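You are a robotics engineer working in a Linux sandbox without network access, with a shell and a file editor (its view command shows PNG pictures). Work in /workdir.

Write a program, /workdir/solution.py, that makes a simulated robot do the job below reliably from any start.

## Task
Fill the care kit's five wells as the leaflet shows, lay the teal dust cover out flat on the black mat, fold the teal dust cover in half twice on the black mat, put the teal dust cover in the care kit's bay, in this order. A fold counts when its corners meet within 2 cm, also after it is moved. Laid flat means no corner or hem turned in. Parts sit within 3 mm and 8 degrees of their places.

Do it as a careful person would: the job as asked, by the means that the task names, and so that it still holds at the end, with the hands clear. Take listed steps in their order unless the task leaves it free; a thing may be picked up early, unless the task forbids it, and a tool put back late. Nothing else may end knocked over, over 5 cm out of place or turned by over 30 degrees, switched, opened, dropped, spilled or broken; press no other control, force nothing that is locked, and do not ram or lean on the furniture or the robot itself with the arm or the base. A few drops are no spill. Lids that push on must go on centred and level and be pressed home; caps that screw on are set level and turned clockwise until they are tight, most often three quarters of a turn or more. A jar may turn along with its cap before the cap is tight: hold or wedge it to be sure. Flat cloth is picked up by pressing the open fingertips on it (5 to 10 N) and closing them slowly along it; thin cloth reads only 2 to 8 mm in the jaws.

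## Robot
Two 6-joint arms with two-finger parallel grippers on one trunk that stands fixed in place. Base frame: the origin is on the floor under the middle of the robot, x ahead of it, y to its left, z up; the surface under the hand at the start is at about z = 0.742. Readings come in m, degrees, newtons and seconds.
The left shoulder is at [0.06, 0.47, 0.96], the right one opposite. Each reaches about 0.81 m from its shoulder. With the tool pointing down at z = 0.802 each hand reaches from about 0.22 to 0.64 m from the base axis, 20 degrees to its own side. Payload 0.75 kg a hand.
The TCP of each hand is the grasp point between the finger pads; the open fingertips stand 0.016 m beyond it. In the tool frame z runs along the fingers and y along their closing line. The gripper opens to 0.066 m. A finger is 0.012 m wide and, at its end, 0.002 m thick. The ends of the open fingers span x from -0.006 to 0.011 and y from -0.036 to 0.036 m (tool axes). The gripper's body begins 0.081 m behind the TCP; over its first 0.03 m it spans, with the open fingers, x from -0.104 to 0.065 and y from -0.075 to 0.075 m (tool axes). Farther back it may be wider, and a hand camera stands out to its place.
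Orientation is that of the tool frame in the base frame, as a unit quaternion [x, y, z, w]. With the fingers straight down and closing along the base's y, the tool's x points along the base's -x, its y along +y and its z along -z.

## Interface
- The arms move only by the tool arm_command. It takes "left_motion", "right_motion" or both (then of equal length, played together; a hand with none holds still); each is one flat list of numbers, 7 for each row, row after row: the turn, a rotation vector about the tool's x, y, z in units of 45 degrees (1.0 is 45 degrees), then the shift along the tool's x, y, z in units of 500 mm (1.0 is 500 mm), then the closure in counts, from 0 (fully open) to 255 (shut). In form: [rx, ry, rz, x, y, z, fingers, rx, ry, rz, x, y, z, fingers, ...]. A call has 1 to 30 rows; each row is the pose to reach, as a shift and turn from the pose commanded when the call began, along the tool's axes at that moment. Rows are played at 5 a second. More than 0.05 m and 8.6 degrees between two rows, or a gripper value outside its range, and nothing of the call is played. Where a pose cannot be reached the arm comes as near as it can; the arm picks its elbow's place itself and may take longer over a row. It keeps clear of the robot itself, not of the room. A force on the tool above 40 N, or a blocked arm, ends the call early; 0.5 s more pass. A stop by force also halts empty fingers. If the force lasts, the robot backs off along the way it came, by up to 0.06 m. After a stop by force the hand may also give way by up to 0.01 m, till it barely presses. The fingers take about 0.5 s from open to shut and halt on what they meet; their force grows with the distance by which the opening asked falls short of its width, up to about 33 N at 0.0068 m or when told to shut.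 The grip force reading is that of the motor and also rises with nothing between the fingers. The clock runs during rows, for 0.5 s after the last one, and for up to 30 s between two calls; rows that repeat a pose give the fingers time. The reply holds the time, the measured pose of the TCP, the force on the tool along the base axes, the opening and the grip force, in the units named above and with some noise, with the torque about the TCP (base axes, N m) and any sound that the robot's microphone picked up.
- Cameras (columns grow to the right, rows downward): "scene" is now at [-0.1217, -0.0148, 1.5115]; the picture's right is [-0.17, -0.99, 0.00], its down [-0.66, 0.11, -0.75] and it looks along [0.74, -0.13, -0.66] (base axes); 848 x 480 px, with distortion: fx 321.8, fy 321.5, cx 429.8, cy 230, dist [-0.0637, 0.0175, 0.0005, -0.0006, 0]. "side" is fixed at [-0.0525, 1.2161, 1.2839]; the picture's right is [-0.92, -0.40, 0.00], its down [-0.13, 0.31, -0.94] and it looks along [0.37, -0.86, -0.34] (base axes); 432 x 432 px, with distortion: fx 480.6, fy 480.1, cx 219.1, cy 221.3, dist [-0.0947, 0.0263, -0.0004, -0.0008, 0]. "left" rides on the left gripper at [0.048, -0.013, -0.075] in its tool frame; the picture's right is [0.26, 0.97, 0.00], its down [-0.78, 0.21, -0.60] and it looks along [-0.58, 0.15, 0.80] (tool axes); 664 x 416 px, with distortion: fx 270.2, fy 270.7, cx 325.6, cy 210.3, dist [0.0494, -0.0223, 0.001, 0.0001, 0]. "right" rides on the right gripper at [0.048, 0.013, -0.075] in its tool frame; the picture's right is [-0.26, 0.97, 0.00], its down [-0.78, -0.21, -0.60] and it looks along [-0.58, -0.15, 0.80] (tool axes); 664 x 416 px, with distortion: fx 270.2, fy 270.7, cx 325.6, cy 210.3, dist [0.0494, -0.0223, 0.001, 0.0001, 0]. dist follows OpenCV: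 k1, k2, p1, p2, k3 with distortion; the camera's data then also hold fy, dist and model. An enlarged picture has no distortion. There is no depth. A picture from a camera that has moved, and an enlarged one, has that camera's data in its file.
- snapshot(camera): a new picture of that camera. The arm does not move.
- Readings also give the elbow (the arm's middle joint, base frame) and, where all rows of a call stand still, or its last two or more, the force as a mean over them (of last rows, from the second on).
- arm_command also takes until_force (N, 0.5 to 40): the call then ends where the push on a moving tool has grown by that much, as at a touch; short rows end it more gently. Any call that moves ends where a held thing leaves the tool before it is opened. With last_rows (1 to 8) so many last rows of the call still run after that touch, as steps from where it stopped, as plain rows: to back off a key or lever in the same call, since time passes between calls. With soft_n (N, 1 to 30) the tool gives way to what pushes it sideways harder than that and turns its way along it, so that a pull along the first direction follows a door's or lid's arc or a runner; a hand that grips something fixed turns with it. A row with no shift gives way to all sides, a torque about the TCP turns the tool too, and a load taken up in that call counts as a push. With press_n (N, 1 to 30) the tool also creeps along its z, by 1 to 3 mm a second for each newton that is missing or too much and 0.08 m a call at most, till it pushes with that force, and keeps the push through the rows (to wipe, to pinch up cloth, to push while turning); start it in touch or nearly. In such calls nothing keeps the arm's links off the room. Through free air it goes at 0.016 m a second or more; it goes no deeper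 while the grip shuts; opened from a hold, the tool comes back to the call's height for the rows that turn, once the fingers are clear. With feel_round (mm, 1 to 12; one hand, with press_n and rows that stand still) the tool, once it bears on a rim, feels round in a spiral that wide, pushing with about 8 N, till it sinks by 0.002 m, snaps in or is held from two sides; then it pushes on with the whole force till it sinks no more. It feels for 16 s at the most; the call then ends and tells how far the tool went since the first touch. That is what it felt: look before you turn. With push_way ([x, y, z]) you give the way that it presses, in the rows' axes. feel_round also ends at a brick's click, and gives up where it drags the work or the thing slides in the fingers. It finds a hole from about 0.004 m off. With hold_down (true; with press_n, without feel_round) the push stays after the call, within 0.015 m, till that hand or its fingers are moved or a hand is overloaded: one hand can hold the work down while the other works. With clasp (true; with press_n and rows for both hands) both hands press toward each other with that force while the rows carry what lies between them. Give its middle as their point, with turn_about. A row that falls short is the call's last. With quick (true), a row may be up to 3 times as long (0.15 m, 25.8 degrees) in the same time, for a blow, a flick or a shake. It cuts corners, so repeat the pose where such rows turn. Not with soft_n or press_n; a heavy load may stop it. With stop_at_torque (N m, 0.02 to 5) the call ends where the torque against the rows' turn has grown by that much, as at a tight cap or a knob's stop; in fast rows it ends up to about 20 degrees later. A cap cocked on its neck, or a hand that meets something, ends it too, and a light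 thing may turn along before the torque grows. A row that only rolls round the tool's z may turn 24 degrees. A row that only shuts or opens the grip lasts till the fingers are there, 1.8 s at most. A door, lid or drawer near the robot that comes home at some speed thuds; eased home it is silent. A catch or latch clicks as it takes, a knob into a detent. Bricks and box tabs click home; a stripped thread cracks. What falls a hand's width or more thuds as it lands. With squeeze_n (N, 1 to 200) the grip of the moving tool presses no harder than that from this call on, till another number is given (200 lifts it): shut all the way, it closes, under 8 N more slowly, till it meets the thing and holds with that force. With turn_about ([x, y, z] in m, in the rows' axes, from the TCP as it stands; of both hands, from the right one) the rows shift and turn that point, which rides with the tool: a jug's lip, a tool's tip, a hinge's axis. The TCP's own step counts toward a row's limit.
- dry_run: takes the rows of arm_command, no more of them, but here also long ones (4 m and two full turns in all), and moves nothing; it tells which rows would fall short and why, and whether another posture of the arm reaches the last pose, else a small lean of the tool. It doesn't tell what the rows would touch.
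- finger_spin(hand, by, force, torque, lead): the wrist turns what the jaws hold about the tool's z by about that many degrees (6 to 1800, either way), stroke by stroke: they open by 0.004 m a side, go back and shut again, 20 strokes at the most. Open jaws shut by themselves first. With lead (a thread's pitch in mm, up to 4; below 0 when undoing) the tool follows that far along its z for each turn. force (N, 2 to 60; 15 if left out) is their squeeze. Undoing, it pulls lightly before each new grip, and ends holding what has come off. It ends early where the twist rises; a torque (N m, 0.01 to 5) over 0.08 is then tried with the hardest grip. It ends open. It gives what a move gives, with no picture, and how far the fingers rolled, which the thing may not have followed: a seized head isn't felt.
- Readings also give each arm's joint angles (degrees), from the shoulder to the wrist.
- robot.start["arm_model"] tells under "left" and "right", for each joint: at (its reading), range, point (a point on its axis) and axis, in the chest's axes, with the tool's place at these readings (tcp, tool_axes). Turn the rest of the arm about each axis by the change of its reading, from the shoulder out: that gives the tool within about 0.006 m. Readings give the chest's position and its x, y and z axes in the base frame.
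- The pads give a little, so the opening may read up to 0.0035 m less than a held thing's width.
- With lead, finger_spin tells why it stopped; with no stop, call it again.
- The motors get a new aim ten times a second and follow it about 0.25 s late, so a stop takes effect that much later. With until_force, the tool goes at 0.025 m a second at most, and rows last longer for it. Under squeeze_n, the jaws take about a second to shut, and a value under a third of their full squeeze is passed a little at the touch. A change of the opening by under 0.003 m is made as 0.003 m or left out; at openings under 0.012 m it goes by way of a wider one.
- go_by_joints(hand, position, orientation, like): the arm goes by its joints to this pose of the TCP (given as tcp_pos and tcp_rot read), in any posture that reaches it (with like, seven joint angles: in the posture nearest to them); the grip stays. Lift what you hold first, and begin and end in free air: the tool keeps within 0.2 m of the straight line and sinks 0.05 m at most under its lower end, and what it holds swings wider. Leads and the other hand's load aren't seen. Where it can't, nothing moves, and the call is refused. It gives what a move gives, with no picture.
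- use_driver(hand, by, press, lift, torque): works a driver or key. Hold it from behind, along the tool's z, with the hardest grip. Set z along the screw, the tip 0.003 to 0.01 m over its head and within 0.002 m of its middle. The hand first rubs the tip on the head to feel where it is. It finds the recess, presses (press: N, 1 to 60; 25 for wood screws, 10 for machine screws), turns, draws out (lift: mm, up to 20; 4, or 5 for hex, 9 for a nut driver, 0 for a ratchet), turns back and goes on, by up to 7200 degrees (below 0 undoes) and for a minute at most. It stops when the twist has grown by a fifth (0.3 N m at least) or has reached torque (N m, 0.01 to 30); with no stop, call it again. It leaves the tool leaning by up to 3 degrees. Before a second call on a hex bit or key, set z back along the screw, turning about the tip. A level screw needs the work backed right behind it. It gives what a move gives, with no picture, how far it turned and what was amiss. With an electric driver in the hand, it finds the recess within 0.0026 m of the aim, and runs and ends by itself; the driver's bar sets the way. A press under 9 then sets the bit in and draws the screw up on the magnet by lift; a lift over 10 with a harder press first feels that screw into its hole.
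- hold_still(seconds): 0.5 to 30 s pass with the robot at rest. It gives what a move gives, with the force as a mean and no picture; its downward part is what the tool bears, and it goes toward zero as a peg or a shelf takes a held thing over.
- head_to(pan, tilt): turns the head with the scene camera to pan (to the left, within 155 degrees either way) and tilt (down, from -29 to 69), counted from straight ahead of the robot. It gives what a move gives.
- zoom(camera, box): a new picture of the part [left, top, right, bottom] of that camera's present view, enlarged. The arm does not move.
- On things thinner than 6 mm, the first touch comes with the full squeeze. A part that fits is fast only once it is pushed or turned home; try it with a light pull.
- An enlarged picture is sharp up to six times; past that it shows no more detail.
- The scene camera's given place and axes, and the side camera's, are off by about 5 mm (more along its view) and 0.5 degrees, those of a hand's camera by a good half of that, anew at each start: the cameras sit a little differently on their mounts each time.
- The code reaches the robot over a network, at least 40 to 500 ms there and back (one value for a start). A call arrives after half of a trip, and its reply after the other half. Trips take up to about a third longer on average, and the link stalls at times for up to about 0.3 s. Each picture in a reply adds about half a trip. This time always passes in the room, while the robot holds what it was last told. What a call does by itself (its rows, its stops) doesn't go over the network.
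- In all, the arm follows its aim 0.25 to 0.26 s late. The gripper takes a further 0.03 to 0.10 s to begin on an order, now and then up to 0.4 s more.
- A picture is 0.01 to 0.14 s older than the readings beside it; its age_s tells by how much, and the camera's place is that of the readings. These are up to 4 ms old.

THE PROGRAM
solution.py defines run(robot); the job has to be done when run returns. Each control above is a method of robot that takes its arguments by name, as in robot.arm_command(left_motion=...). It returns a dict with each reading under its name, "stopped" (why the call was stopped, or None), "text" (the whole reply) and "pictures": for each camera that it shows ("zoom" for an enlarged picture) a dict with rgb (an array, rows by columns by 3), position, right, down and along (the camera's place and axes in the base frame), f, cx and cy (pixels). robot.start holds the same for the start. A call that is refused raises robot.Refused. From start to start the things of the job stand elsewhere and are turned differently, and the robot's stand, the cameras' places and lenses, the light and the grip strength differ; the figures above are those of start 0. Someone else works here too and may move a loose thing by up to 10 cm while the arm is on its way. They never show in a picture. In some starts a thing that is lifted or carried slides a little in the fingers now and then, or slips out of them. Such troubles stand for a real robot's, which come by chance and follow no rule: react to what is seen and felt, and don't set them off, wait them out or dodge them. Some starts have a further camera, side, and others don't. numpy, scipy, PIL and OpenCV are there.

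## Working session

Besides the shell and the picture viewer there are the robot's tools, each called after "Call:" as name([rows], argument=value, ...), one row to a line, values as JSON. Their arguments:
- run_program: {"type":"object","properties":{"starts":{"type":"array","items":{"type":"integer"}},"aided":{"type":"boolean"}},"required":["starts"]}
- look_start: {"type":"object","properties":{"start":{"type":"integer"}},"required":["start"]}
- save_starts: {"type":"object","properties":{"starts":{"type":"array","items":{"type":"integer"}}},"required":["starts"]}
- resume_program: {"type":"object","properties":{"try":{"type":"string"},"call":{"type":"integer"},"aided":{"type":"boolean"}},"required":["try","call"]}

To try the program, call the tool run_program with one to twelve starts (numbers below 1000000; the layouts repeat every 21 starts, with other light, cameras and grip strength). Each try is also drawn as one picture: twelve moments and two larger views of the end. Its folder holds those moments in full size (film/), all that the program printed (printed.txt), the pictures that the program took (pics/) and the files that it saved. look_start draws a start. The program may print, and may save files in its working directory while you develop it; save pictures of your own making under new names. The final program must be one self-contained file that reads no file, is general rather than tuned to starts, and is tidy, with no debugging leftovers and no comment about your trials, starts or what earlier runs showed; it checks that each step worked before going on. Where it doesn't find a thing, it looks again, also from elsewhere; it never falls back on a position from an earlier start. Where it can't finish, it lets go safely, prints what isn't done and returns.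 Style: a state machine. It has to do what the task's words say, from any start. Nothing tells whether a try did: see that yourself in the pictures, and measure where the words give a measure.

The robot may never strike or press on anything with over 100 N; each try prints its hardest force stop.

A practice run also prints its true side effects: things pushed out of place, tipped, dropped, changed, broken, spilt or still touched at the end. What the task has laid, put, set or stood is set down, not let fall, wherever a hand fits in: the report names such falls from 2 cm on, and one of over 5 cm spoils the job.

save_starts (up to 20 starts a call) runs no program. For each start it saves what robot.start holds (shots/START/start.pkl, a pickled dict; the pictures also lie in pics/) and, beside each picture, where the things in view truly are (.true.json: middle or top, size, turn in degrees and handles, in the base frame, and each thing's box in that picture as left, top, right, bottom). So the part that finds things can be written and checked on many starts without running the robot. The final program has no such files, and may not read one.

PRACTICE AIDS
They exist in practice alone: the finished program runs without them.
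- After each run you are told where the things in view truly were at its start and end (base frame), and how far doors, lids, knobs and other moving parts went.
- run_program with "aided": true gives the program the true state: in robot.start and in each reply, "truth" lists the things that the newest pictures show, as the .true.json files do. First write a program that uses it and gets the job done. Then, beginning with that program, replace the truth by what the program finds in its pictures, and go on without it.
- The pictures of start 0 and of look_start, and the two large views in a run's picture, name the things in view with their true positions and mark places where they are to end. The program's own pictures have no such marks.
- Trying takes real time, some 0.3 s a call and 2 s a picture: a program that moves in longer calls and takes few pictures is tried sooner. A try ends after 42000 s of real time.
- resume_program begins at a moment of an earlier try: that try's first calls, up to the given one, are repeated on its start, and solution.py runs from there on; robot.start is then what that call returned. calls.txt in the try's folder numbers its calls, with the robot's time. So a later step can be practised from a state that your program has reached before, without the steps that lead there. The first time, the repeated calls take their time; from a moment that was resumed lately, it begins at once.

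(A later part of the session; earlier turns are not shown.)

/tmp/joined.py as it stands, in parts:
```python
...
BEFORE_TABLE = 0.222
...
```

View /workdir/pics/a.png

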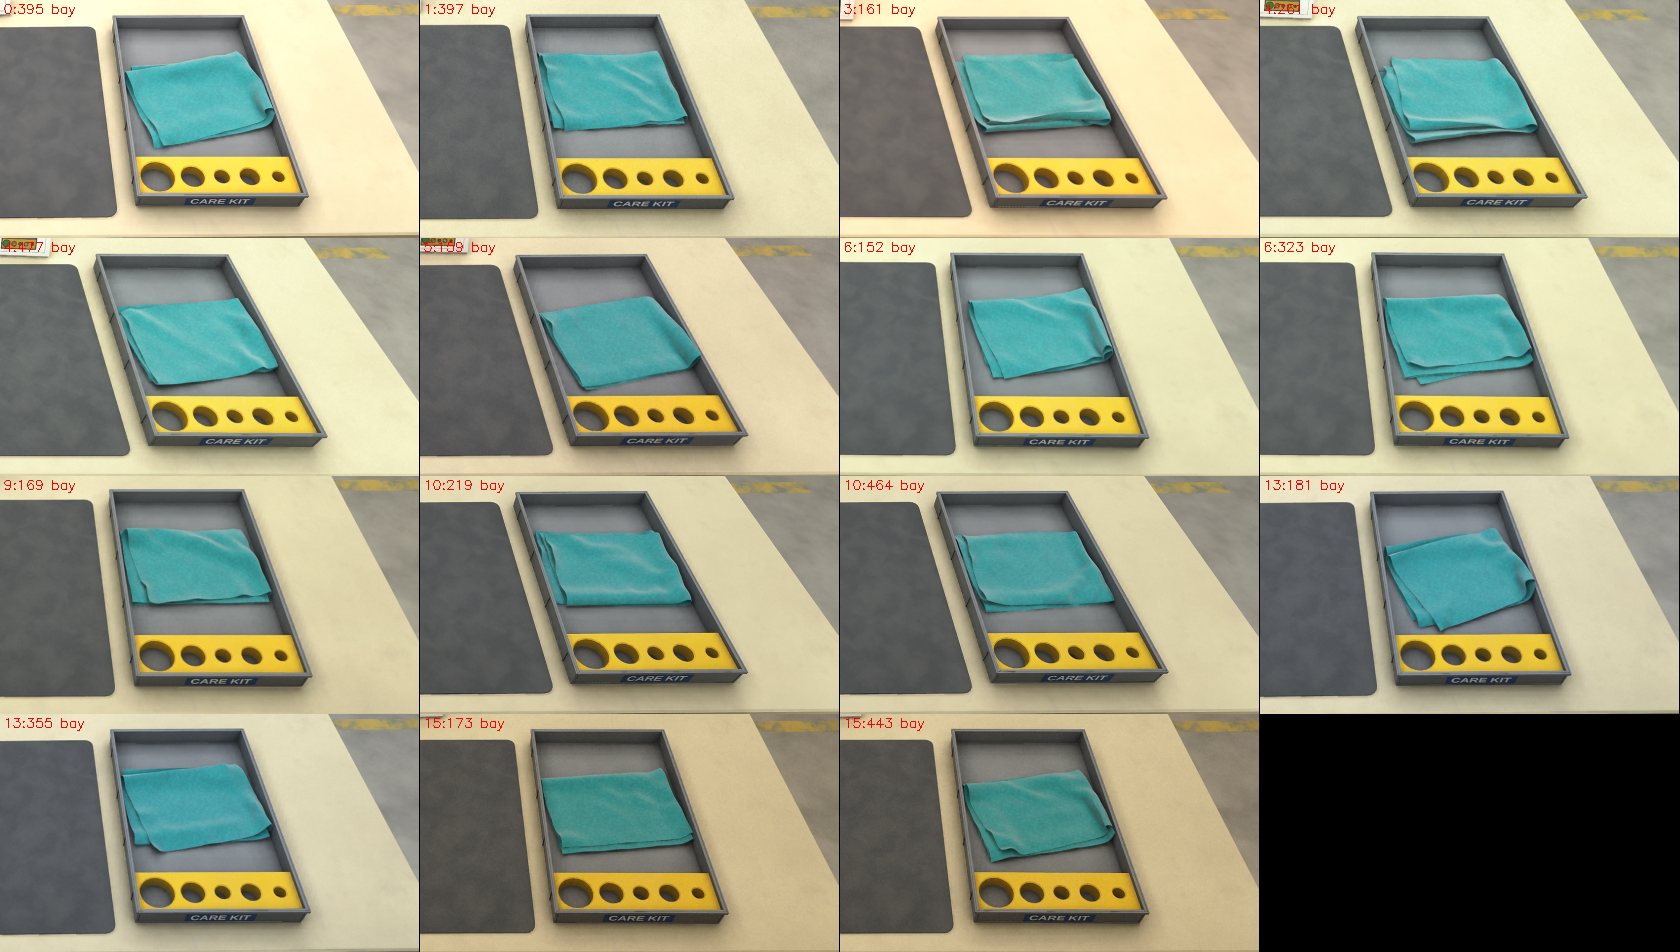

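View /workdir/pics/b.png

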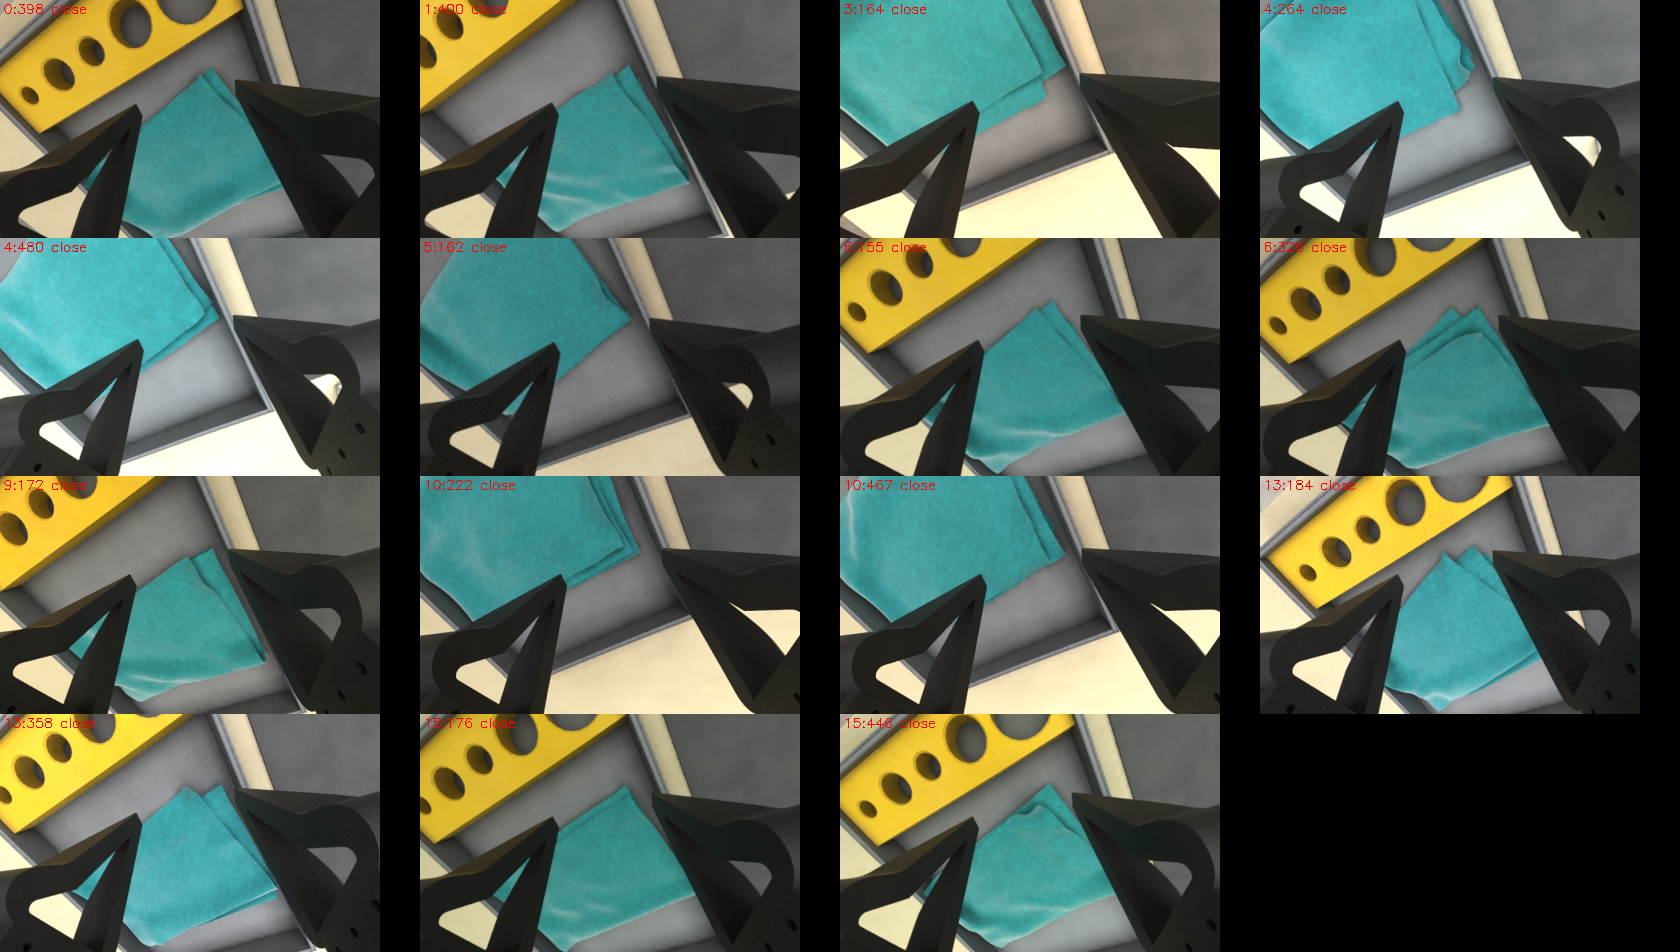

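```bash
cd /workdir/dev; cp p8c_fold.py old_p8c_V12.txt
sed -n 1,190p p6_cloth.py
```

```text
# ---------------------------------------------------------------- seeing the cloth

CLOTH = np.array([0.30, 0.44])  # along x and y, once it is laid out
STRIP, PACKET = CLOTH / [2, 1], CLOTH / 2
HEM_SPAN, DIAGONAL_SPAN = 0.422, 0.485  # between two pinches, when the cloth is taut
CLOTH_Z = MAT_Z + 0.0012

Tip = collections.namedtuple("Tip", "point inward angle clutter")


def teal(camera):
    """Mask of the cloth's colour."""
    red, green, blue = cv2.split(cv2.GaussianBlur(camera.rgb.astype(np.float32), (0, 0), 0.8))
    cyan = np.minimum(green, blue)
    return (cyan - red > 0.24 * cyan + 4) & (abs(green - blue) < 0.55 * (np.maximum(green, blue) - red))


def dark_lines(camera, mask):
    """The thin shadows that hems and folds throw on the cloth below them, from 0 to 1."""
    value = cv2.GaussianBlur(np.log(camera.rgb[..., 1:].astype(np.float32).mean(2) + 3), (0, 0), 1.0)
    xx, yy, xy = (cv2.Sobel(value, -1, dx, dy, ksize=3) / 4 for dx, dy in ((2, 0), (0, 2), (1, 1)))
    ridge = (xx + yy) / 2 + np.hypot((xx - yy) / 2, xy)
    within = cv2.erode(mask.astype(np.uint8), np.ones((5, 5), np.uint8)) > 0
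    grain = max(float(np.median(ridge[within])), 0.002) if within.any() else 1.0
    return cv2.dilate(np.clip(ridge / (3 * grain) - 1, 0, 1) * within, np.ones((3, 3), np.uint8))


class Outline:
    """The cloth's silhouette and the lines within it, laid onto the mat's plane."""

    def __init__(self, camera, contour, z):
        self.cut_off = bool(((contour < 2) | (contour > camera.size - 3)).any())
        points = camera.ground(ndimage.gaussian_filter1d(contour, 1.0, axis=0, mode="wrap"), z)[:, :2]
        if cv2.contourArea(points.astype(np.float32), True) < 0:
            points = points[::-1]
        closed = np.vstack([points, points[:1]])
        run = np.r_[0, np.cumsum(length(np.diff(closed, axis=0)))]
        marks = np.arange(0, run[-1], 0.001)
        self.points = np.c_[np.interp(marks, run, closed[:, 0]), np.interp(marks, run, closed[:, 1])]
        self.area = cv2.contourArea(points.astype(np.float32))
        self.grid = Grid(points.min(0) - 0.06, points.max(0) + 0.06, 0.001)
        self.mask = self.grid.fill(points)
        self.centre = self.grid.xy[self.mask].mean(0)
        self.depth = self.grid.cell * (ndimage.distance_transform_edt(self.mask) - ndimage.distance_transform_edt(~self.mask))
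        seen = cv2.fillPoly(np.zeros(camera.rgb.shape[:2], np.uint8), [contour.astype(np.int32)], 1)
        self.lines = self.grid.view(camera, z, dark_lines(camera, seen))
        self.tips = self.find_tips()

    def inside(self, xy):
        """How far inside the silhouette these points lie; below zero outside."""
        return self.grid.read(self.depth, xy, -0.06, 1)

    def find_tips(self):
        """The places where the silhouette comes to a point."""
        def opening_angle(reach):
            ahead, behind = (np.roll(self.points, k, 0) - self.points for k in (-reach, reach))
            angle = np.arctan2((normal_of(ahead) * behind).sum(1), (ahead * behind).sum(1)) % (2 * np.pi)
            return np.degrees(angle), unit(unit(ahead) + unit(behind))

        wide, inward = opening_angle(25)
        angle = 0.6 * wide + 0.4 * opening_angle(8)[0]
        tips = []
        for i in np.flatnonzero((angle == ndimage.minimum_filter1d(angle, 51, mode="wrap")) & (angle < 150)):
            near = self.mask & (length(self.grid.xy - self.points[i]) < 0.035)
            tips.append(Tip(self.points[i], inward[i], angle[i], float(self.lines[near].mean()) if near.any() else 1.0))
        return tips

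    def hem_between(self, start, end):
        """The likeliest hem from one point to another: the share of it that shows, and its length."""
        along, offsets = np.linspace(start, end, int(length(end - start) / 0.004)), np.arange(-0.06, 0.0601, 0.002)
        step = length(along[1] - along[0])
        places = along[:, None] + offsets[:, None] * normal_of(unit(end - start))
        shows = np.maximum(self.grid.read(self.lines, places, 0.0, 1), abs(self.inside(places)) < 0.003)
        moves = np.arange(-2, 3)
        detour = 2 * (np.hypot(1, moves * 0.002 / step) - 1)
        cost, origins = abs(offsets) * 1000, []
        for row in shows[1:]:
            options = np.array([np.roll(np.r_[cost, [1e3] * 2], move)[:-2] for move in moves]) + detour[:, None]
            origins.append(moves[options.argmin(0)])
            cost = options.min(0) + 1 - row
        path = [int(np.argmin(cost + abs(offsets) * 1000))]
        for origin in reversed(origins):
            path.append(path[-1] - origin[path[-1]])
        path = np.array(path[::-1])
        rise = np.diff(ndimage.gaussian_filter1d(offsets[path], 2, mode="nearest"))
        return float(shows[np.arange(len(path)), path].mean()), float(np.hypot(step, rise).sum())

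    def long_hems(self):
        """Pairs of tips that look like the ends of a long hem, as (doubt, left tip, right tip), best first."""
        found = []
        for one, two in itertools.combinations([tip for tip in self.tips if tip.angle < 135], 2):
            if CLOTH[1] - 0.09 < length(one.point - two.point) < CLOTH[1] + 0.025:
                share, span = self.hem_between(one.point, two.point)
                ends = sum(2 * tip.clutter + max(0.0, tip.angle - 100) / 100 for tip in (one, two))
                far_side = (one.point[0] + two.point[0]) / 2 > self.centre[0] + 0.02
                doubt = 4 * (1 - share) + 20 * max(0.0, abs(span - CLOTH[1] + 0.005) - 0.01) + ends + 0.3 * far_side
                found.append((doubt, *sorted((one, two), key=lambda tip: -tip.point[1])))
        return sorted(found, key=lambda hem: hem[0])

    def box(self):
        """Corners of the tightest rectangle: near left, far left, far right, near right."""
        corners = cv2.boxPoints(cv2.minAreaRect(self.points.astype(np.float32))).astype(float)
        return corners[[np.argmax(corners @ way(direction)) for direction in (135, 45, -45, -135)]]

    def rectangle(self):
        """Middle of the tightest rectangle, the direction of its long sides, and its width and length."""
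        middle, sides, turn = cv2.minAreaRect(self.points.astype(np.float32))
        return np.array(middle), way(turn if sides[0] > sides[1] else turn + 90), np.sort(sides)

    def edge(self, point, direction):
        """Where the silhouette ends along the direction, near this point."""
        steps = np.arange(-0.05, 0.05, 0.0005)
        within = steps[self.inside(point + steps[:, None] * direction) > 0]
        if not len(within):
            raise Trouble("the dust cover does not lie as it should")
        return point + direction * within.max()

    def corners(self):
        """The silhouette's outermost points toward the corners of its box."""
        box = self.box()
        outward = unit(box - np.roll(box, 1, 0)) + unit(box - np.roll(box, -1, 0))
        return self.points[np.argmax(self.points @ outward.T, 0)]

    def hem_corners(self):
        """The corners as the hems near them point to them; a curled tip does not mislead here."""
        box = self.box()
        ways = np.stack([unit(box - np.roll(box, turn, 0)) for turn in (1, -1)], 1)
        return np.array([sum(out * (self.edge(corner - 0.055 * other, out) @ out) for out, other in (pair, pair[::-1]))
                         for corner, pair in zip(self.corners(), ways)])

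    def outer_corner(self, near, along, out):
        """Where the outermost of the stacked hems meet, near this point; along and out are their outward ways."""
        end = self.edge(near - 0.04 * out, along) @ along
        flank = self.points[(abs(self.points @ along - end + 0.012) < 0.02) & (abs((self.points - near) @ out) < 0.06)]
        if not len(flank):
            raise Trouble("the dust cover does not lie as it should")
        return along * end + out * (flank @ out).max()

    def tip_at(self, point):
        near = self.grid.xy[self.mask & (length(self.grid.xy - point) < 0.035)]
        return Tip(point, unit(near.mean(0) - point), 360 * len(near) * self.grid.cell ** 2 / (math.pi * 0.035 ** 2), 0.0)

    def bite(self, spot, jaw_way, widest):
        """Middle and opening of jaws that close through the spot: astride the cloth, or else across its nearer edge."""
        steps, direction = np.arange(-0.06, 0.0601, 0.001), way(jaw_way)
        lines = spot + steps[:, None, None] * direction + np.array([[-0.006], [0.0], [0.006]]) * normal_of(direction)
        free = (self.inside(lines) < 0).all(1)
        low, high = max(steps[free & (steps < 0)], default=-0.06), min(steps[free & (steps > 0)], default=0.06)
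        if high - low < 0.052:
            return spot + direction * (low + high) / 2, min(high - low + 0.018, 0.064)
        edge, sign = (low, 1) if -low < high else (high, -1)
        return spot + direction * (edge + sign * (widest / 2 - 0.007)), widest


def find_cloth(camera, z=CLOTH_Z):
    mask = cv2.morphologyEx(teal(camera).astype(np.uint8), cv2.MORPH_OPEN, np.ones((2, 2), np.uint8))
    mask = cv2.morphologyEx(mask, cv2.MORPH_CLOSE, np.ones((3, 3), np.uint8))
    contours = [c[:, 0].astype(float) for c in cv2.findContours(mask, cv2.RETR_EXTERNAL, cv2.CHAIN_APPROX_NONE)[0]
                if len(c) > 20]
    contours = [c for c in contours if (camera.ray(c)[:, 2] < -0.2).all() and camera.ground(c, z)[:, 0].min() < 0.8]
    if not contours:
        return None
    outline = Outline(camera, max(contours, key=lambda c: cv2.contourArea(c.astype(np.float32))), z)
    return outline if outline.area > 0.003 else None


def hem_band(camera, near, out):
    """Where the lowest hem runs near this point, and how much of it the hem above leaves bare."""
    steps = np.arange(-0.04, 0.03, 0.00025)
    places = near + steps[:, None, None] * out + np.linspace(-0.016, 0.016, 17)[:, None] * normal_of(out)
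    pixels = camera.pixel(at(places, MAT_Z + 0.002))
    covered = steps[sample(teal(camera).astype(np.float32), pixels, 0.0).mean(1) > 0.5]
    if len(covered) < 20:
        raise Trouble("the dust cover does not lie as it should")
    shade = np.log(sample(camera.rgb[..., 1], pixels, 0.0) + 3).mean(1)
    dips = ndimage.gaussian_filter1d(shade, 3, order=2) * (abs(covered.max() - 0.016 - steps) < 0.0125)
    return near + covered.max() * out, covered.max() - steps[dips.argmax()] if dips.max() > 0.0012 else 0.0


def finger_lead(camera, plan, out):
    """How far the open fingertips, which touch the cloth, stand out beyond its upper hem."""
    edge, bare = hem_band(camera, plan.point, out)
    steps, aside = np.arange(-0.02, -0.0015, 0.00025), np.linspace(-0.005, 0.005, 21)
    cloth, leads = teal(camera).astype(np.float32), []
    for side in (-1, 1):
        places = edge + steps[:, None, None] * out + (side * plan.opening / 2 + aside)[:, None] * normal_of(out)
        hidden = (sample(cloth, camera.pixel(at(places, MAT_Z + 0.002)), 0.0) < 0.5).any(1)
        leads.append(steps[np.argmin(np.r_[hidden[:-1], False])] + bare)
    return np.array(leads)
```

```bash
cd /workdir/dev; sed -n 75,359p p8a_items.py; cat devkit.py | sed -n 100,206p
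```

```text
        """The rest poses of those of these hands that are elsewhere."""
        return {name: self.rest_pose(name) for name in names if length(self.rig[name].pose[0] - self.rest_pose(name)[0]) > 0.04}

    def park(self, names=HANDS):
        if self.resting(names):
            travel(self.rig, self.resting(names), self.blocks)

    # ------------------------------------------------------------ filling the wells

    def on_table(self, point):
        x, y = self.mat.local(point)
        return -0.24 < x < 0.42 and abs(y) < 0.7 and all(block.aside(np.asarray(point)) > 0 for block in self.leaflet)

    def base_at(self, point):
        """The height of what would bear a thing here; None off the table."""
        if not self.on_table(point):
            return None
        if self.kit.block.aside(point) < 0:
            return FLOOR_Z if (point[:2] - self.kit.centre) @ self.kit.axes[0] > 0.035 else WELL_Z + 0.002
        return MAT_Z if (abs(self.mat.local(point)) < MAT_HALF).all() else TABLE_Z

    def around(self, number):
        """All that stands on the table, but for this item and the case."""
        return self.leaflet + self.heap_block + [block_of(ITEMS[k], place) for k, place in self.places.items() if k != number]

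    def screens(self, kit):
        return [hull_points(ITEMS[k], kit.seat(k), WELL_Z - FLOOR_Z + 0.004) for k in self.packed]

    def see_half(self, side):
        corners = self.mat.place([[x, side * y] for x in (-0.24, 0.27) for y in (-0.1, 0.66)])
        return self.rig.enlarge(np.vstack([at(corners, TABLE_Z), at(corners, TABLE_Z + 0.08)]))

    def see_kit(self):
        """Finds the case; returns the picture that shows it."""
        for side in (-1, 1, -1):
            camera = self.see_half(side)
            for guess in filter(None, (find_kit(camera, self.on_table), self.kit)):
                kit, shares = fit_kit(camera, guess, self.screens(guess))
                if shares.sum() > 1.2:
                    self.kit = kit
                    hook("kit", self, camera, shares)
                    return camera
        raise Trouble("the care kit is not in sight")

    def seated(self, camera, number):
        item, seat = ITEMS[number], self.kit.seat(number)
        sighting = sight_near(camera, item, seat, 0.0)
        if sighting is None:
            return False
        place, share = fit_place(item, [sighting], seat, np.diag([0.0007, 0.0007, 0.01]))
        hook("seated", self, number, place.foot - seat.foot, share)
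        return share > 0.3 and length(place.foot - seat.foot) < 0.007

    def see_table(self):
        """Finds the leaflet, the case, the containers and the heap of the dust cover."""
        self.leaflet = self.leaflet or find_leaflet(self.rig.head, self.mat)
        cameras = [self.see_kit()]
        self.packed = {k for k in range(len(ITEMS)) if self.seated(cameras[0], k)}
        self.places = {k: self.kit.seat(k) for k in self.packed}
        if len(self.packed) < len(ITEMS):
            cameras.append(self.see_half(1))
            hook("left", self, cameras[1])
            self.see_items(cameras)
            heaps = [find_cloth(camera) for camera in cameras]
            self.heap_block = [Heap(heap) for heap in heaps if heap is not None]
        else:
            self.heap_block = []
        self.blocks = self.around(None) + [self.kit.block]

    def see_items(self, cameras):
        for k in set(range(len(ITEMS))) - set(self.places):
            fits = [fit for fit in (find_item(camera, ITEMS[k], self.base_at) for camera in cameras) if fit]
            if fits:
                self.places[k] = max(fits, key=lambda fit: fit[0])[1]
                hook("found", self, k, fits)

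    def next_item(self):
        self.park()
        self.see_table()
        waiting = [k for k in range(len(ITEMS)) if k not in self.packed and self.tries[k] < 7]
        if not waiting:
            self.heap_block = []
            self.blocks = self.around(None) + [self.kit.block]
            return "inspect"
        self.number = waiting[0]
        self.tries[self.number] += 1
        return "plan_item" if self.number in self.places else "search"

    def search(self):
        """Looks for a container with the hand cameras, from above."""
        rig, (x, y) = self.rig, self.mat.centre
        for name, spot in (("left", (x - 0.1, y + 0.45)), ("left", (x + 0.05, y + 0.3)), ("left", (x, max(y, 0.0))),
                           ("right", (x, min(y, 0.0))), ("right", (x - 0.05, y - 0.4))):
            goal = leaned(rig[name], at(spot, 0.98), attitude(rig[name].bearing(spot), -10))
            travel(rig, {name: goal, **self.resting([OTHER[name]])}, self.blocks, FULL_OPENING)
            self.see_items([rig.look(name)])
            if self.number in self.places:
                return "plan_item"
        self.tries[self.number] += 3
        raise Trouble(f"the {ITEMS[self.number].name} is not in sight")

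    def free_spots(self, item, blocks, cost):
        """Level places with room round them, the cheapest first."""
        spots = Grid(self.mat.centre - [0.17, 0.25], self.mat.centre + [0.14, 0.58], 0.02).xy.reshape(-1, 2)
        room = np.min([block.aside(spots) for block in blocks], 0) - item.radius
        edge = abs((abs(self.mat.local(spots)) - MAT_HALF).max(1)) - item.radius
        costs = np.where((room > 0.025) & (edge > 0.006), cost(spots) + 40 * np.maximum(0.07 - room, 0), np.inf)
        return [at(spots[k], self.base_at(spots[k])) for k in np.argsort(costs)[:24] if costs[k] < np.inf]

    def moves(self):
        """Ways to get the container into its well or nearer to that, the most direct first."""
        item, place, seat = ITEMS[self.number], self.places[self.number], self.kit.seat(self.number)
        arms, others = list(self.rig.arms.values()), self.around(self.number)
        blocks = others + [self.kit.block] * bool(self.kit.block.aside(middle_of(item, place)) > 0)

        def stretch(spots):
            return sum(40 * np.maximum(length(spots - arm.shoulder[:2]) - 0.55, 0) for arm in arms) + 8 * abs(spots[:, 0] - 0.38)

        if stands(place):
            yield plan_move(arms, item, place, seat, others, True)
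        for spot in self.free_spots(item, others + [self.kit.block], stretch):
            move = length(spot - place.foot) > 0.03 and plan_move(arms, item, place, Place(spot, UP), blocks)
            if move and plan_move(arms, item, move.goal, seat, others, True):
                yield move
        near = self.free_spots(item, others + [self.kit.block],
                               lambda spots: 10 * length(spots - [0.38, np.clip(place.foot[1], -0.35, 0.45)]))[::3]
        for spot in near:
            yield plan_move(arms, item, place, Place(spot, UP), blocks)
        for spot, arm in itertools.product(near, arms):
            yield plan_move([arm], item, place, lying(item, spot, arm.bearing(spot) + 180, spot[2]), blocks)

    def plan_item(self):
        self.move = next(filter(None, self.moves()), None)
        if self.move is None:
            self.tries[self.number] += 3
            raise Trouble(f"no hand can take the {ITEMS[self.number].name} where it is")
        hook("plan", self)
        return "grasp"

    def grasp(self):
        """Looks at the container again from just above, and takes it."""
        rig, move, item, place = self.rig, self.move, ITEMS[self.number], self.places[self.number]
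        name, arm, opening = move.name, rig[move.name], clear_opening(item)
        upright_on_base = place.axis[2] > 0.999 and self.kit.block.aside(place.foot) > 0
        sightings = [] if upright_on_base else [sight_near(rig.enlarge(hull_points(item, place), 12), item, place, 0.01)]
        above = block_of(item, place).top + (0.015 if upright_on_base else 0.06)
        hover = lifted(arm, grip_pose(place, move.take, move.height, move.depth), above)
        self.blocks = self.around(None) + [self.kit.block]
        travel(rig, {name: hover, **self.resting([OTHER[name]])}, self.blocks, opening, 0.87)
        camera = rig.look(name)
        sightings.append(sight_near(camera, item, place, 0.01 if upright_on_base else 0.05))
        if None in sightings:
            raise Trouble(f"the {item.name} is no longer where it was")
        if upright_on_base:
            seen, share = fit_place(item, sightings, place, 0.01 * np.eye(3)[:2])
        else:
            seen, share = fit_place(item, sightings, place, 0.02 * np.eye(3), 15 * np.eye(3))
        hook("grasp", self, camera, place, seen, share)
        if share < 0.3:
            raise Trouble(f"the {item.name} does not stand as it did")
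        self.places[self.number] = seen
        if length(middle_of(item, seen) - middle_of(item, place)) > 0.01 or seen.axis @ place.axis < 0.985:
            self.tries[self.number] += 1
            return "plan_item" if self.tries[self.number] < 7 else "next_item"
        pose = grip_pose(seen, swing_onto(place.axis, seen.axis) @ move.take, move.height, move.depth)
        if not rig.move({name: [pose]}, 0.08):
            raise Trouble(f"the hand was stopped at the {item.name}")
        rig.settle({name: pose}, 0.0012, 2)
        for _ in range(2):
            if rig.jaws([name], 0.0, squeeze_n=SQUEEZE):
                break
        if not grips(arm, item):
            self.release(opening)
            raise Slip(f"the fingers missed the {item.name}")
        camera = rig.look(name)
        sighting = sight_near(camera, item, seen, 0.005)
        if upright_on_base and sighting is not None:
            seen = fit_place(item, [sighting], seen, 0.0004 * np.eye(3)[:2])[0]
        self.load = Load(arm, item, seen, camera)
        hook("held", self, camera)
        return "deliver"

    def bring(self, place, axes):
        """Carries the load to this place in the air."""
        load, name = self.load, self.move.name
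        goal = load.pose_for(place, axes)
        goal = leaned(load.arm, goal[0] + goal[1] @ TIP, goal[1], 0.587)
        lowest = load.arm.tip[2] + 0.025
        postures = route(self.rig, {name: goal}, self.around(self.number) + [self.kit.block],
                         lowest + np.arange(0, 0.17, 0.02), load.points)
        carry_along(self.rig, postures)
        if not load.held():
            raise Slip(f"the {load.item.name} has slipped")
        self.rig.arrive(postures)

    def deliver(self):
        """Carries the container to just above its goal, and looks how it sits in the hand."""
        move, load = self.move, self.load
        goal = self.kit.seat(self.number, WELL_Z + 0.032) if move.packs else Place(move.goal.foot + 0.02 * UP, move.goal.axis)
        self.bring(goal, move.put)
        camera = self.rig.look(move.name)
        hook("over", self, camera)
        load.review(camera)
        if not move.packs:
            return "set_down"
        grown = load.item._replace(radius=load.item.radius + 0.0015)
        kit, shares = fit_kit(camera, self.kit, self.screens(self.kit) + [hull_points(grown, load.place, -0.002)])
        hook("wells", self, kit, shares)
        if shares[self.number] > 0.4 or shares.sum() > 0.8:
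            self.kit = kit
            return "insert"
        self.tries[self.number] += 1
        self.bring(Place(self.places[self.number].foot + 0.02 * UP, UP), move.take)
        self.move = move._replace(goal=self.places[self.number], put=move.take, packs=False)
        return "set_down"

    def lower(self, place, rows):
        """Takes the load on to a place just below; returns by how much it stays above it."""
        rig, name = self.rig, self.move.name
        rig.send({name: rig.creep(name, self.load.pose_for(place, self.move.put), rows)})
        hook("lowered", self, place)
        if not self.load.held():
            raise Slip(f"the {self.load.item.name} has slipped")
        return self.load.place.foot[2] - place.foot[2]

    def release(self, opening):
        name, self.load = self.move.name, None
        self.rig.move({name: [self.rig[name].pose]}, opening=opening, squeeze_n=200)

    def set_down(self):
        goal = self.move.goal
        self.lower(Place(goal.foot + 0.006 * UP, goal.axis), 2)
        for depth in (0.002, 0.005):
            if self.lower(Place(goal.foot - depth * UP, goal.axis), 2) > 0.0015:
                break
        seen = self.load.place
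        self.places[self.number] = Place(at(seen.foot, goal.foot[2]), goal.axis)
        self.release(clear_opening(ITEMS[self.number]))
        return "plan_item" if stands(goal) and self.tries[self.number] == 1 else "next_item"

    def feel_for_well(self):
        """Lets the foot of the load circle on the rim till it sinks; True if it has."""
        rig, load, name = self.rig, self.load, self.move.name
        rig.move({name: [load.arm.pose]})
        rig.send({name: [np.r_[load.arm.aim, load.arm.grip]] * 3}, press_n=9, feel_round=4, push_way=(-load.axis).tolist())
        load.arm.aim, load.arm.adrift = load.arm.q - load.arm.play(load.arm.q)[0], True
        hook("felt", self)
        return not load.review(rig.look(name)) and load.place.foot[2] < WELL_Z - 0.003

    def insert(self):
        """Lowers the container into its well, feeling for it if it meets the rim, and presses it home."""
        rig, number, load, name = self.rig, self.number, self.load, self.move.name
        for height, rows in ((0.015, 3), (0.007, 2)):
            self.lower(self.kit.seat(number, WELL_Z + height), rows)
        rig.settle({name: load.pose_for(self.kit.seat(number, WELL_Z + 0.005), self.move.put)}, 0.0008, 2)
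        blocked = any(self.lower(self.kit.seat(number, WELL_Z - depth), 2) > 0.0027 for depth in (0.0, 0.0035, 0.008))
        if not blocked or self.feel_for_well():
            for depth in (0.002, 0.005):
                if self.lower(Place(at(load.place.foot, FLOOR_Z - depth), UP), 3) > 0.002:
                    break
            camera = rig.look(name)
            hook("home", self, camera)
            if not load.review(camera) and load.place.foot[2] < FLOOR_Z + 0.012:
                self.places[number] = self.kit.seat(number)
                self.packed.add(number)
                self.release(clear_opening(load.item, True))
                self.blocks = self.around(None) + [self.kit.block]
                return "next_item"
        self.tries[number] += 1
        if self.tries[number] >= 7:
            raise Trouble(f"the {load.item.name} does not go into its well")
        return "deliver"

    def recover_item(self):
        """Puts back what the hand still holds, and starts on the container afresh."""
        if self.load is not None and self.load.held():
            place = self.places[self.number]
            self.bring(Place(place.foot + 0.02 * UP, place.axis), self.move.take)
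            self.move = self.move._replace(goal=place, put=self.move.take, packs=False)
            self.set_down()
        elif self.load is not None:
            self.release(clear_opening(self.load.item))
            self.rig.wait(2.0)
        return "next_item"

    for k in range(100):
        try: os.mkdir('/workdir/dev/cache/var_%s_%d'%(tag,k)); return k
        except FileExistsError: pass
def lean(rig,h): R=rig[h].pose[1]; return 'bank %.2f tilt %.2f'%(np.degrees(np.arcsin(R[2,1])),np.degrees(np.arcsin(R[2,0])))
def corners_txt(spy):
    t=spy.thing('cover')
    if t is None: return None
    C=np.array(t['own_corners']); return 'open %.2f top %.3f %s sides %s diag %s'%(t['lies_open'],t['top_z'],C.tolist(),length(C-np.roll(C,-1,0)).round(3),length(C[:2]-C[2:]).round(3))
PICS={'hover':False,'down':False,'lift':True}
def item_truth(spy,k):
    t=spy.thing(('tub','bottle','tap tube','gun','vial')[k] if k else 'grease tub'); return t and (t['centre'],t['tilt'])
def in_hand(job):
    t=item_truth(job.rig.robot,job.number); l=job.load
    return t and 'true-believed %s tilt %s believed %.1f'%(((np.array(t[0])-middle_of(l.item,l.place))*1e3).round(0),t[1],np.degrees(np.arccos(min(1,l.place.axis[2]))))
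def hook(kind,*a):
    if kind=='kit': job,cam,sh=a; keep(job,cam,'kit'); print('  kit',job.kit.centre,round(job.kit.turn,2),sh.round(2),'true bay',(job.rig.robot.thing('bay') or {}).get('top'))
    elif kind=='left': keep(a[0],a[1],'left')
    elif kind=='seated' and (length(a[2])>.004 or a[3]<.38): job,k,d,sh=a; print('  seated?',k,(d*1e3).round(1),round(sh,2),item_truth(job.rig.robot,k))
    elif kind=='found':
        job,k,f=a
        if job.places[k].axis[2]<.99 or max(x[0] for x in f)<1.5: print('  found',k,[round(x[0],2) for x in f],job.places[k],item_truth(job.rig.robot,k))
    elif kind=='plan': v=a[0].move; print('  PLAN',a[0].number,v.name,'packs' if v.packs else v.goal,'lean %.0f az %.0f > %.0f'%(np.degrees(np.arccos(min(1,-v.take[2,2]))),azimuth_of(v.take),azimuth_of(v.put)))
    elif kind=='grasp': job,cam,p,q,sh=a; keep(job,cam,'grasp%d%s'%(job.number,job.move.name[0])); print('  hover shift',((q.foot-p.foot)*1e3).round(1),'share %.2f'%sh,q.axis,item_truth(job.rig.robot,job.number))
    elif kind=='at': job,pose=a; print('  at err',((job.load.arm.pose[0]-pose[0])*1e3).round(1),'hold',job.load.foot,job.load.axis)
    elif kind=='over': job,cam=a; keep(job,cam,'over%d%s'%(job.number,job.move.name[0]),load=tuple(job.load.place)); print('  over w %.4f'%job.load.arm.opening,in_hand(job))
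    elif kind=='review': l,m,f,sw=a; print('  review match %.2f slide %.1f swing %d'%(m,(f-l.foot)@l.axis*1e3,sw))
    elif kind in('held','home'):
        job=a[0]; cam=a[1]; keep(job,cam,'%s%d%s'%(kind,job.number,job.move.name[0]),load=tuple(job.load.place)); print('  ',kind,in_hand(job))
    elif kind=='astray': rig,h,q=a; print('  ASTRAY',h,np.degrees(rig[h].q-q).round(1))
    elif kind=='wells': job,k,sh=a; print('  wells',((k.seat(job.number).foot-job.kit.seat(job.number).foot)*1e3).round(1),round(k.turn-job.kit.turn,2),sh.round(2))
    elif kind=='lowered': job,p=a; l=job.load; print('  lowered %.3f err'%p.foot[2],((l.place.foot-p.foot)*1e3).round(1),'tilt',np.degrees(l.place.axis[:2]).round(1),'F',l.arm.force,'w',l.arm.opening)
    elif kind=='felt': print('  FELT',in_hand(a[0]))
    elif kind in('hover','down','shut','lift'):
        rig,P=a
        for h,p in P.items():
            if kind=='hover': print('  PINCH',h,'cost %.2f'%p.cost,p.point,'w %.3f az %.0f tilt %.0f'%(p.opening,p.azimuth,p.tilt),p.layers,p.still)
            else: status(rig,h,None,'  '+kind+' off %s'%((rig[h].pose[0]-p.pose(.035*(kind=='lift'),None if kind=='down' else 0)[0])*1e3).round(1))
            if PICS.get(kind): keep(JOB,rig.look(h),kind+h[0])
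    elif kind=='open':
        rig,P=a; print('  opened',corners_txt(rig.robot))
        for h in P: keep(JOB,rig.look(h),kind+h[0])
    elif kind=='see':
        job,cam,tag=a; keep(job,cam,tag); print('SEE',tag,job.rig.robot.n,corners_txt(job.rig.robot),'area',job.cloth and round(job.cloth.area,4))
        if tag in('strip','rough','packet'): gaps(job,tag); print('   rect',job.cloth.rectangle())
    elif kind=='stage': gaps(a[0],a[1]); frame(a[0],a[1])
    elif kind=='note': print('  ',*a)
    elif kind=='eye':
        job,h,tag=a; keep(job,job.rig.look(h),tag,along=job.along,out=job.out,turner=h,mat=(job.mat.centre,job.mat.turn)); frame(job,tag,job.rig[h].tip)
    elif kind=='both':
        job,h,tag=a; tip=job.rig[h].tip; kw=dict(along=job.along,out=job.out,tail=job.tail,turner=h,mat=(job.mat.centre,job.mat.turn))
        keep(job,job.rig.enlarge(np.array([tip+[dx,dy,dz] for dx in(-.08,.08) for dy in(-.1,.1) for dz in(-.02,.03)])),tag+'H',**kw)
        keep(job,job.rig.look(h),tag,**kw); frame(job,tag,tip)
    elif kind=='corner':
        job,cam,tag,near,c=a; keep(job,cam,tag); F=np.array([job.along,job.out]); print('  corner',tag,'-guess',((c-near)@F.T*1e3).round()); frame(job,tag,c)
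    elif kind=='stack':
        job,tag=a; C=mine(job); c=C.mean(0); frame(job,tag,None,tag=='bay')
        if length(C-c).max()<.06:
            keep(job,job.rig.enlarge(at(c[:2]+[[-.08,-.1],[.06,.1],[-.08,.1],[.06,-.1]],MAT_Z)),'stack'+tag)
            if tag=='bay':
                travel(job.rig,{'right':leaned(job.rig['right'],at(c[:2]+[.035,-.03],MAT_Z+.075),attitude(-45))},job.blocks,FULL_OPENING); keep(job,job.rig.look('right'),'close'); job.park()
    elif kind=='jib':
        job,O,ex,ey=a; F=np.array([at(ex,0),at(unit(ey),0),UP]); O=at(O,MAT_Z)
        print('  JIB tip',(F@(job.rig['right'].tip-O)*1e3).round().astype(int),'corners',((own(job.rig.robot)-O)@F.T*1e3).round().astype(int).tolist())
    elif kind=='half':
        job=a[0]; m=(job.rig['left'].tip+job.rig['right'].tip)/2; keep(job,job.rig.enlarge(np.array([m+[dx,dy,dz] for dx in(-.17,.15) for dy in(-.27,.27) for dz in(0,-.1)])),'half'); gaps(job,'half')
    elif kind=='ridge':
        gaps(a[0],'ridge')
    elif kind=='hanging' and not PICS.get('hanging'): gaps(a[0],'hanging')
    elif kind=='hanging':
        job=a[0]; m=(job.rig['left'].tip+job.rig['right'].tip)/2; d=job.rig['left'].tip-m; d=d+unit(d)*.04; keep(job,job.rig.enlarge(np.array([m+d+[0,0,.02],m-d+[0,0,.02],m+d+[-.02,0,-.19],m-d+[-.02,0,-.19]])),'hanging'); gaps(job,'hanging')
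    elif kind=='hung':
        job=a[0]; y=job.mat.centre[1]; keep(job,job.rig.enlarge(np.array([[.205,y-.28,1.02],[.205,y+.28,1.02],[.205,y,.72]])),'hung'); print('HUNG',corners_txt(job.rig.robot),[job.rig[h].opening for h in HANDS])
    elif kind=='laid':
        job=a[0]; C=mine(job); print('LAID',[(np.round((C[np.argmin(length(C-job.rig[h].tip))]-job.rig[h].tip)*[1,SIDE[h],1]*1e3).tolist(),round(job.rig[h].opening*1e3,1)) for h in HANDS])
    elif kind=='folded':
        job,goals=a
        for h in goals: status(job.rig,h,None,'  folded goal %s'%goals[h]); keep(job,job.rig.look(h),'folded'+h[0])
        print('  ',corners_txt(job.rig.robot))
    elif kind=='bay':
        job=a[0]; x,y=job.kit.bay; keep(job,job.rig.enlarge(at([[x-.25,y-.16],[x-.25,y+.16],[x+.2,y-.16],[x+.2,y+.16]],MAT_Z)),'bay'); print('BAY',corners_txt(job.rig.robot)); gaps(job,'bay')
ITEM_STATES=('next_item','search','plan_item','grasp','deliver','set_down','insert','recover_item')
def drive(job,state,limit,until=()):
    global JOB; JOB=job; spy=job.rig.robot; import traceback; fails=0
    while state and spy.t<limit and state not in until:
        print('== STATE',state,spy.n,'t %.0f'%spy.t); ckpt(job,state=state)
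        try: state=getattr(job,state)()
        except Trouble as e:
            print('SLIP' if isinstance(e,Slip) else 'TROUBLE',e); fails+=1
            state=None if state.startswith('recover') or fails>9 else 'recover_item' if state in ITEM_STATES else 'recover'
        except Exception: print(traceback.format_exc()); break
    print('== END',state,spy.n,spy.t); ckpt(job,state=state); return state
def clear_items(job):
    rig=job.rig; arm=rig['left']; c=job.mat.centre[1]; P=[]
    for k in range(5):
        t=item_truth(rig.robot,k)
        if t and t[0][1]<c+.42: P.append((np.array(t[0][:2]),ITEMS[k].radius))
    path=[]
    for p,r in sorted(P,key=lambda e:-e[0][1]):
        w=ITEMS[0].radius; a=p-[0,r+.018]; b=np.array([np.clip(p[0],.33,.66),c+.45])
        path+=[leaned(arm,at(s,z),attitude(-90,0),.58) for s,z in((a,.87),(a,.752),(b,.752),(b-[0,.02],.87))]
    if not path: return
    try:
        travel(rig,{'left':path[0]},job.blocks,.006)
        for i in range(0,len(path),4):
            if not rig.move({'left':path[i:i+4]},.22): rig.move({'left':[lifted(arm,arm.pose,.9)]})
    except Trouble as e: print('clear',e)
    job.park()
```

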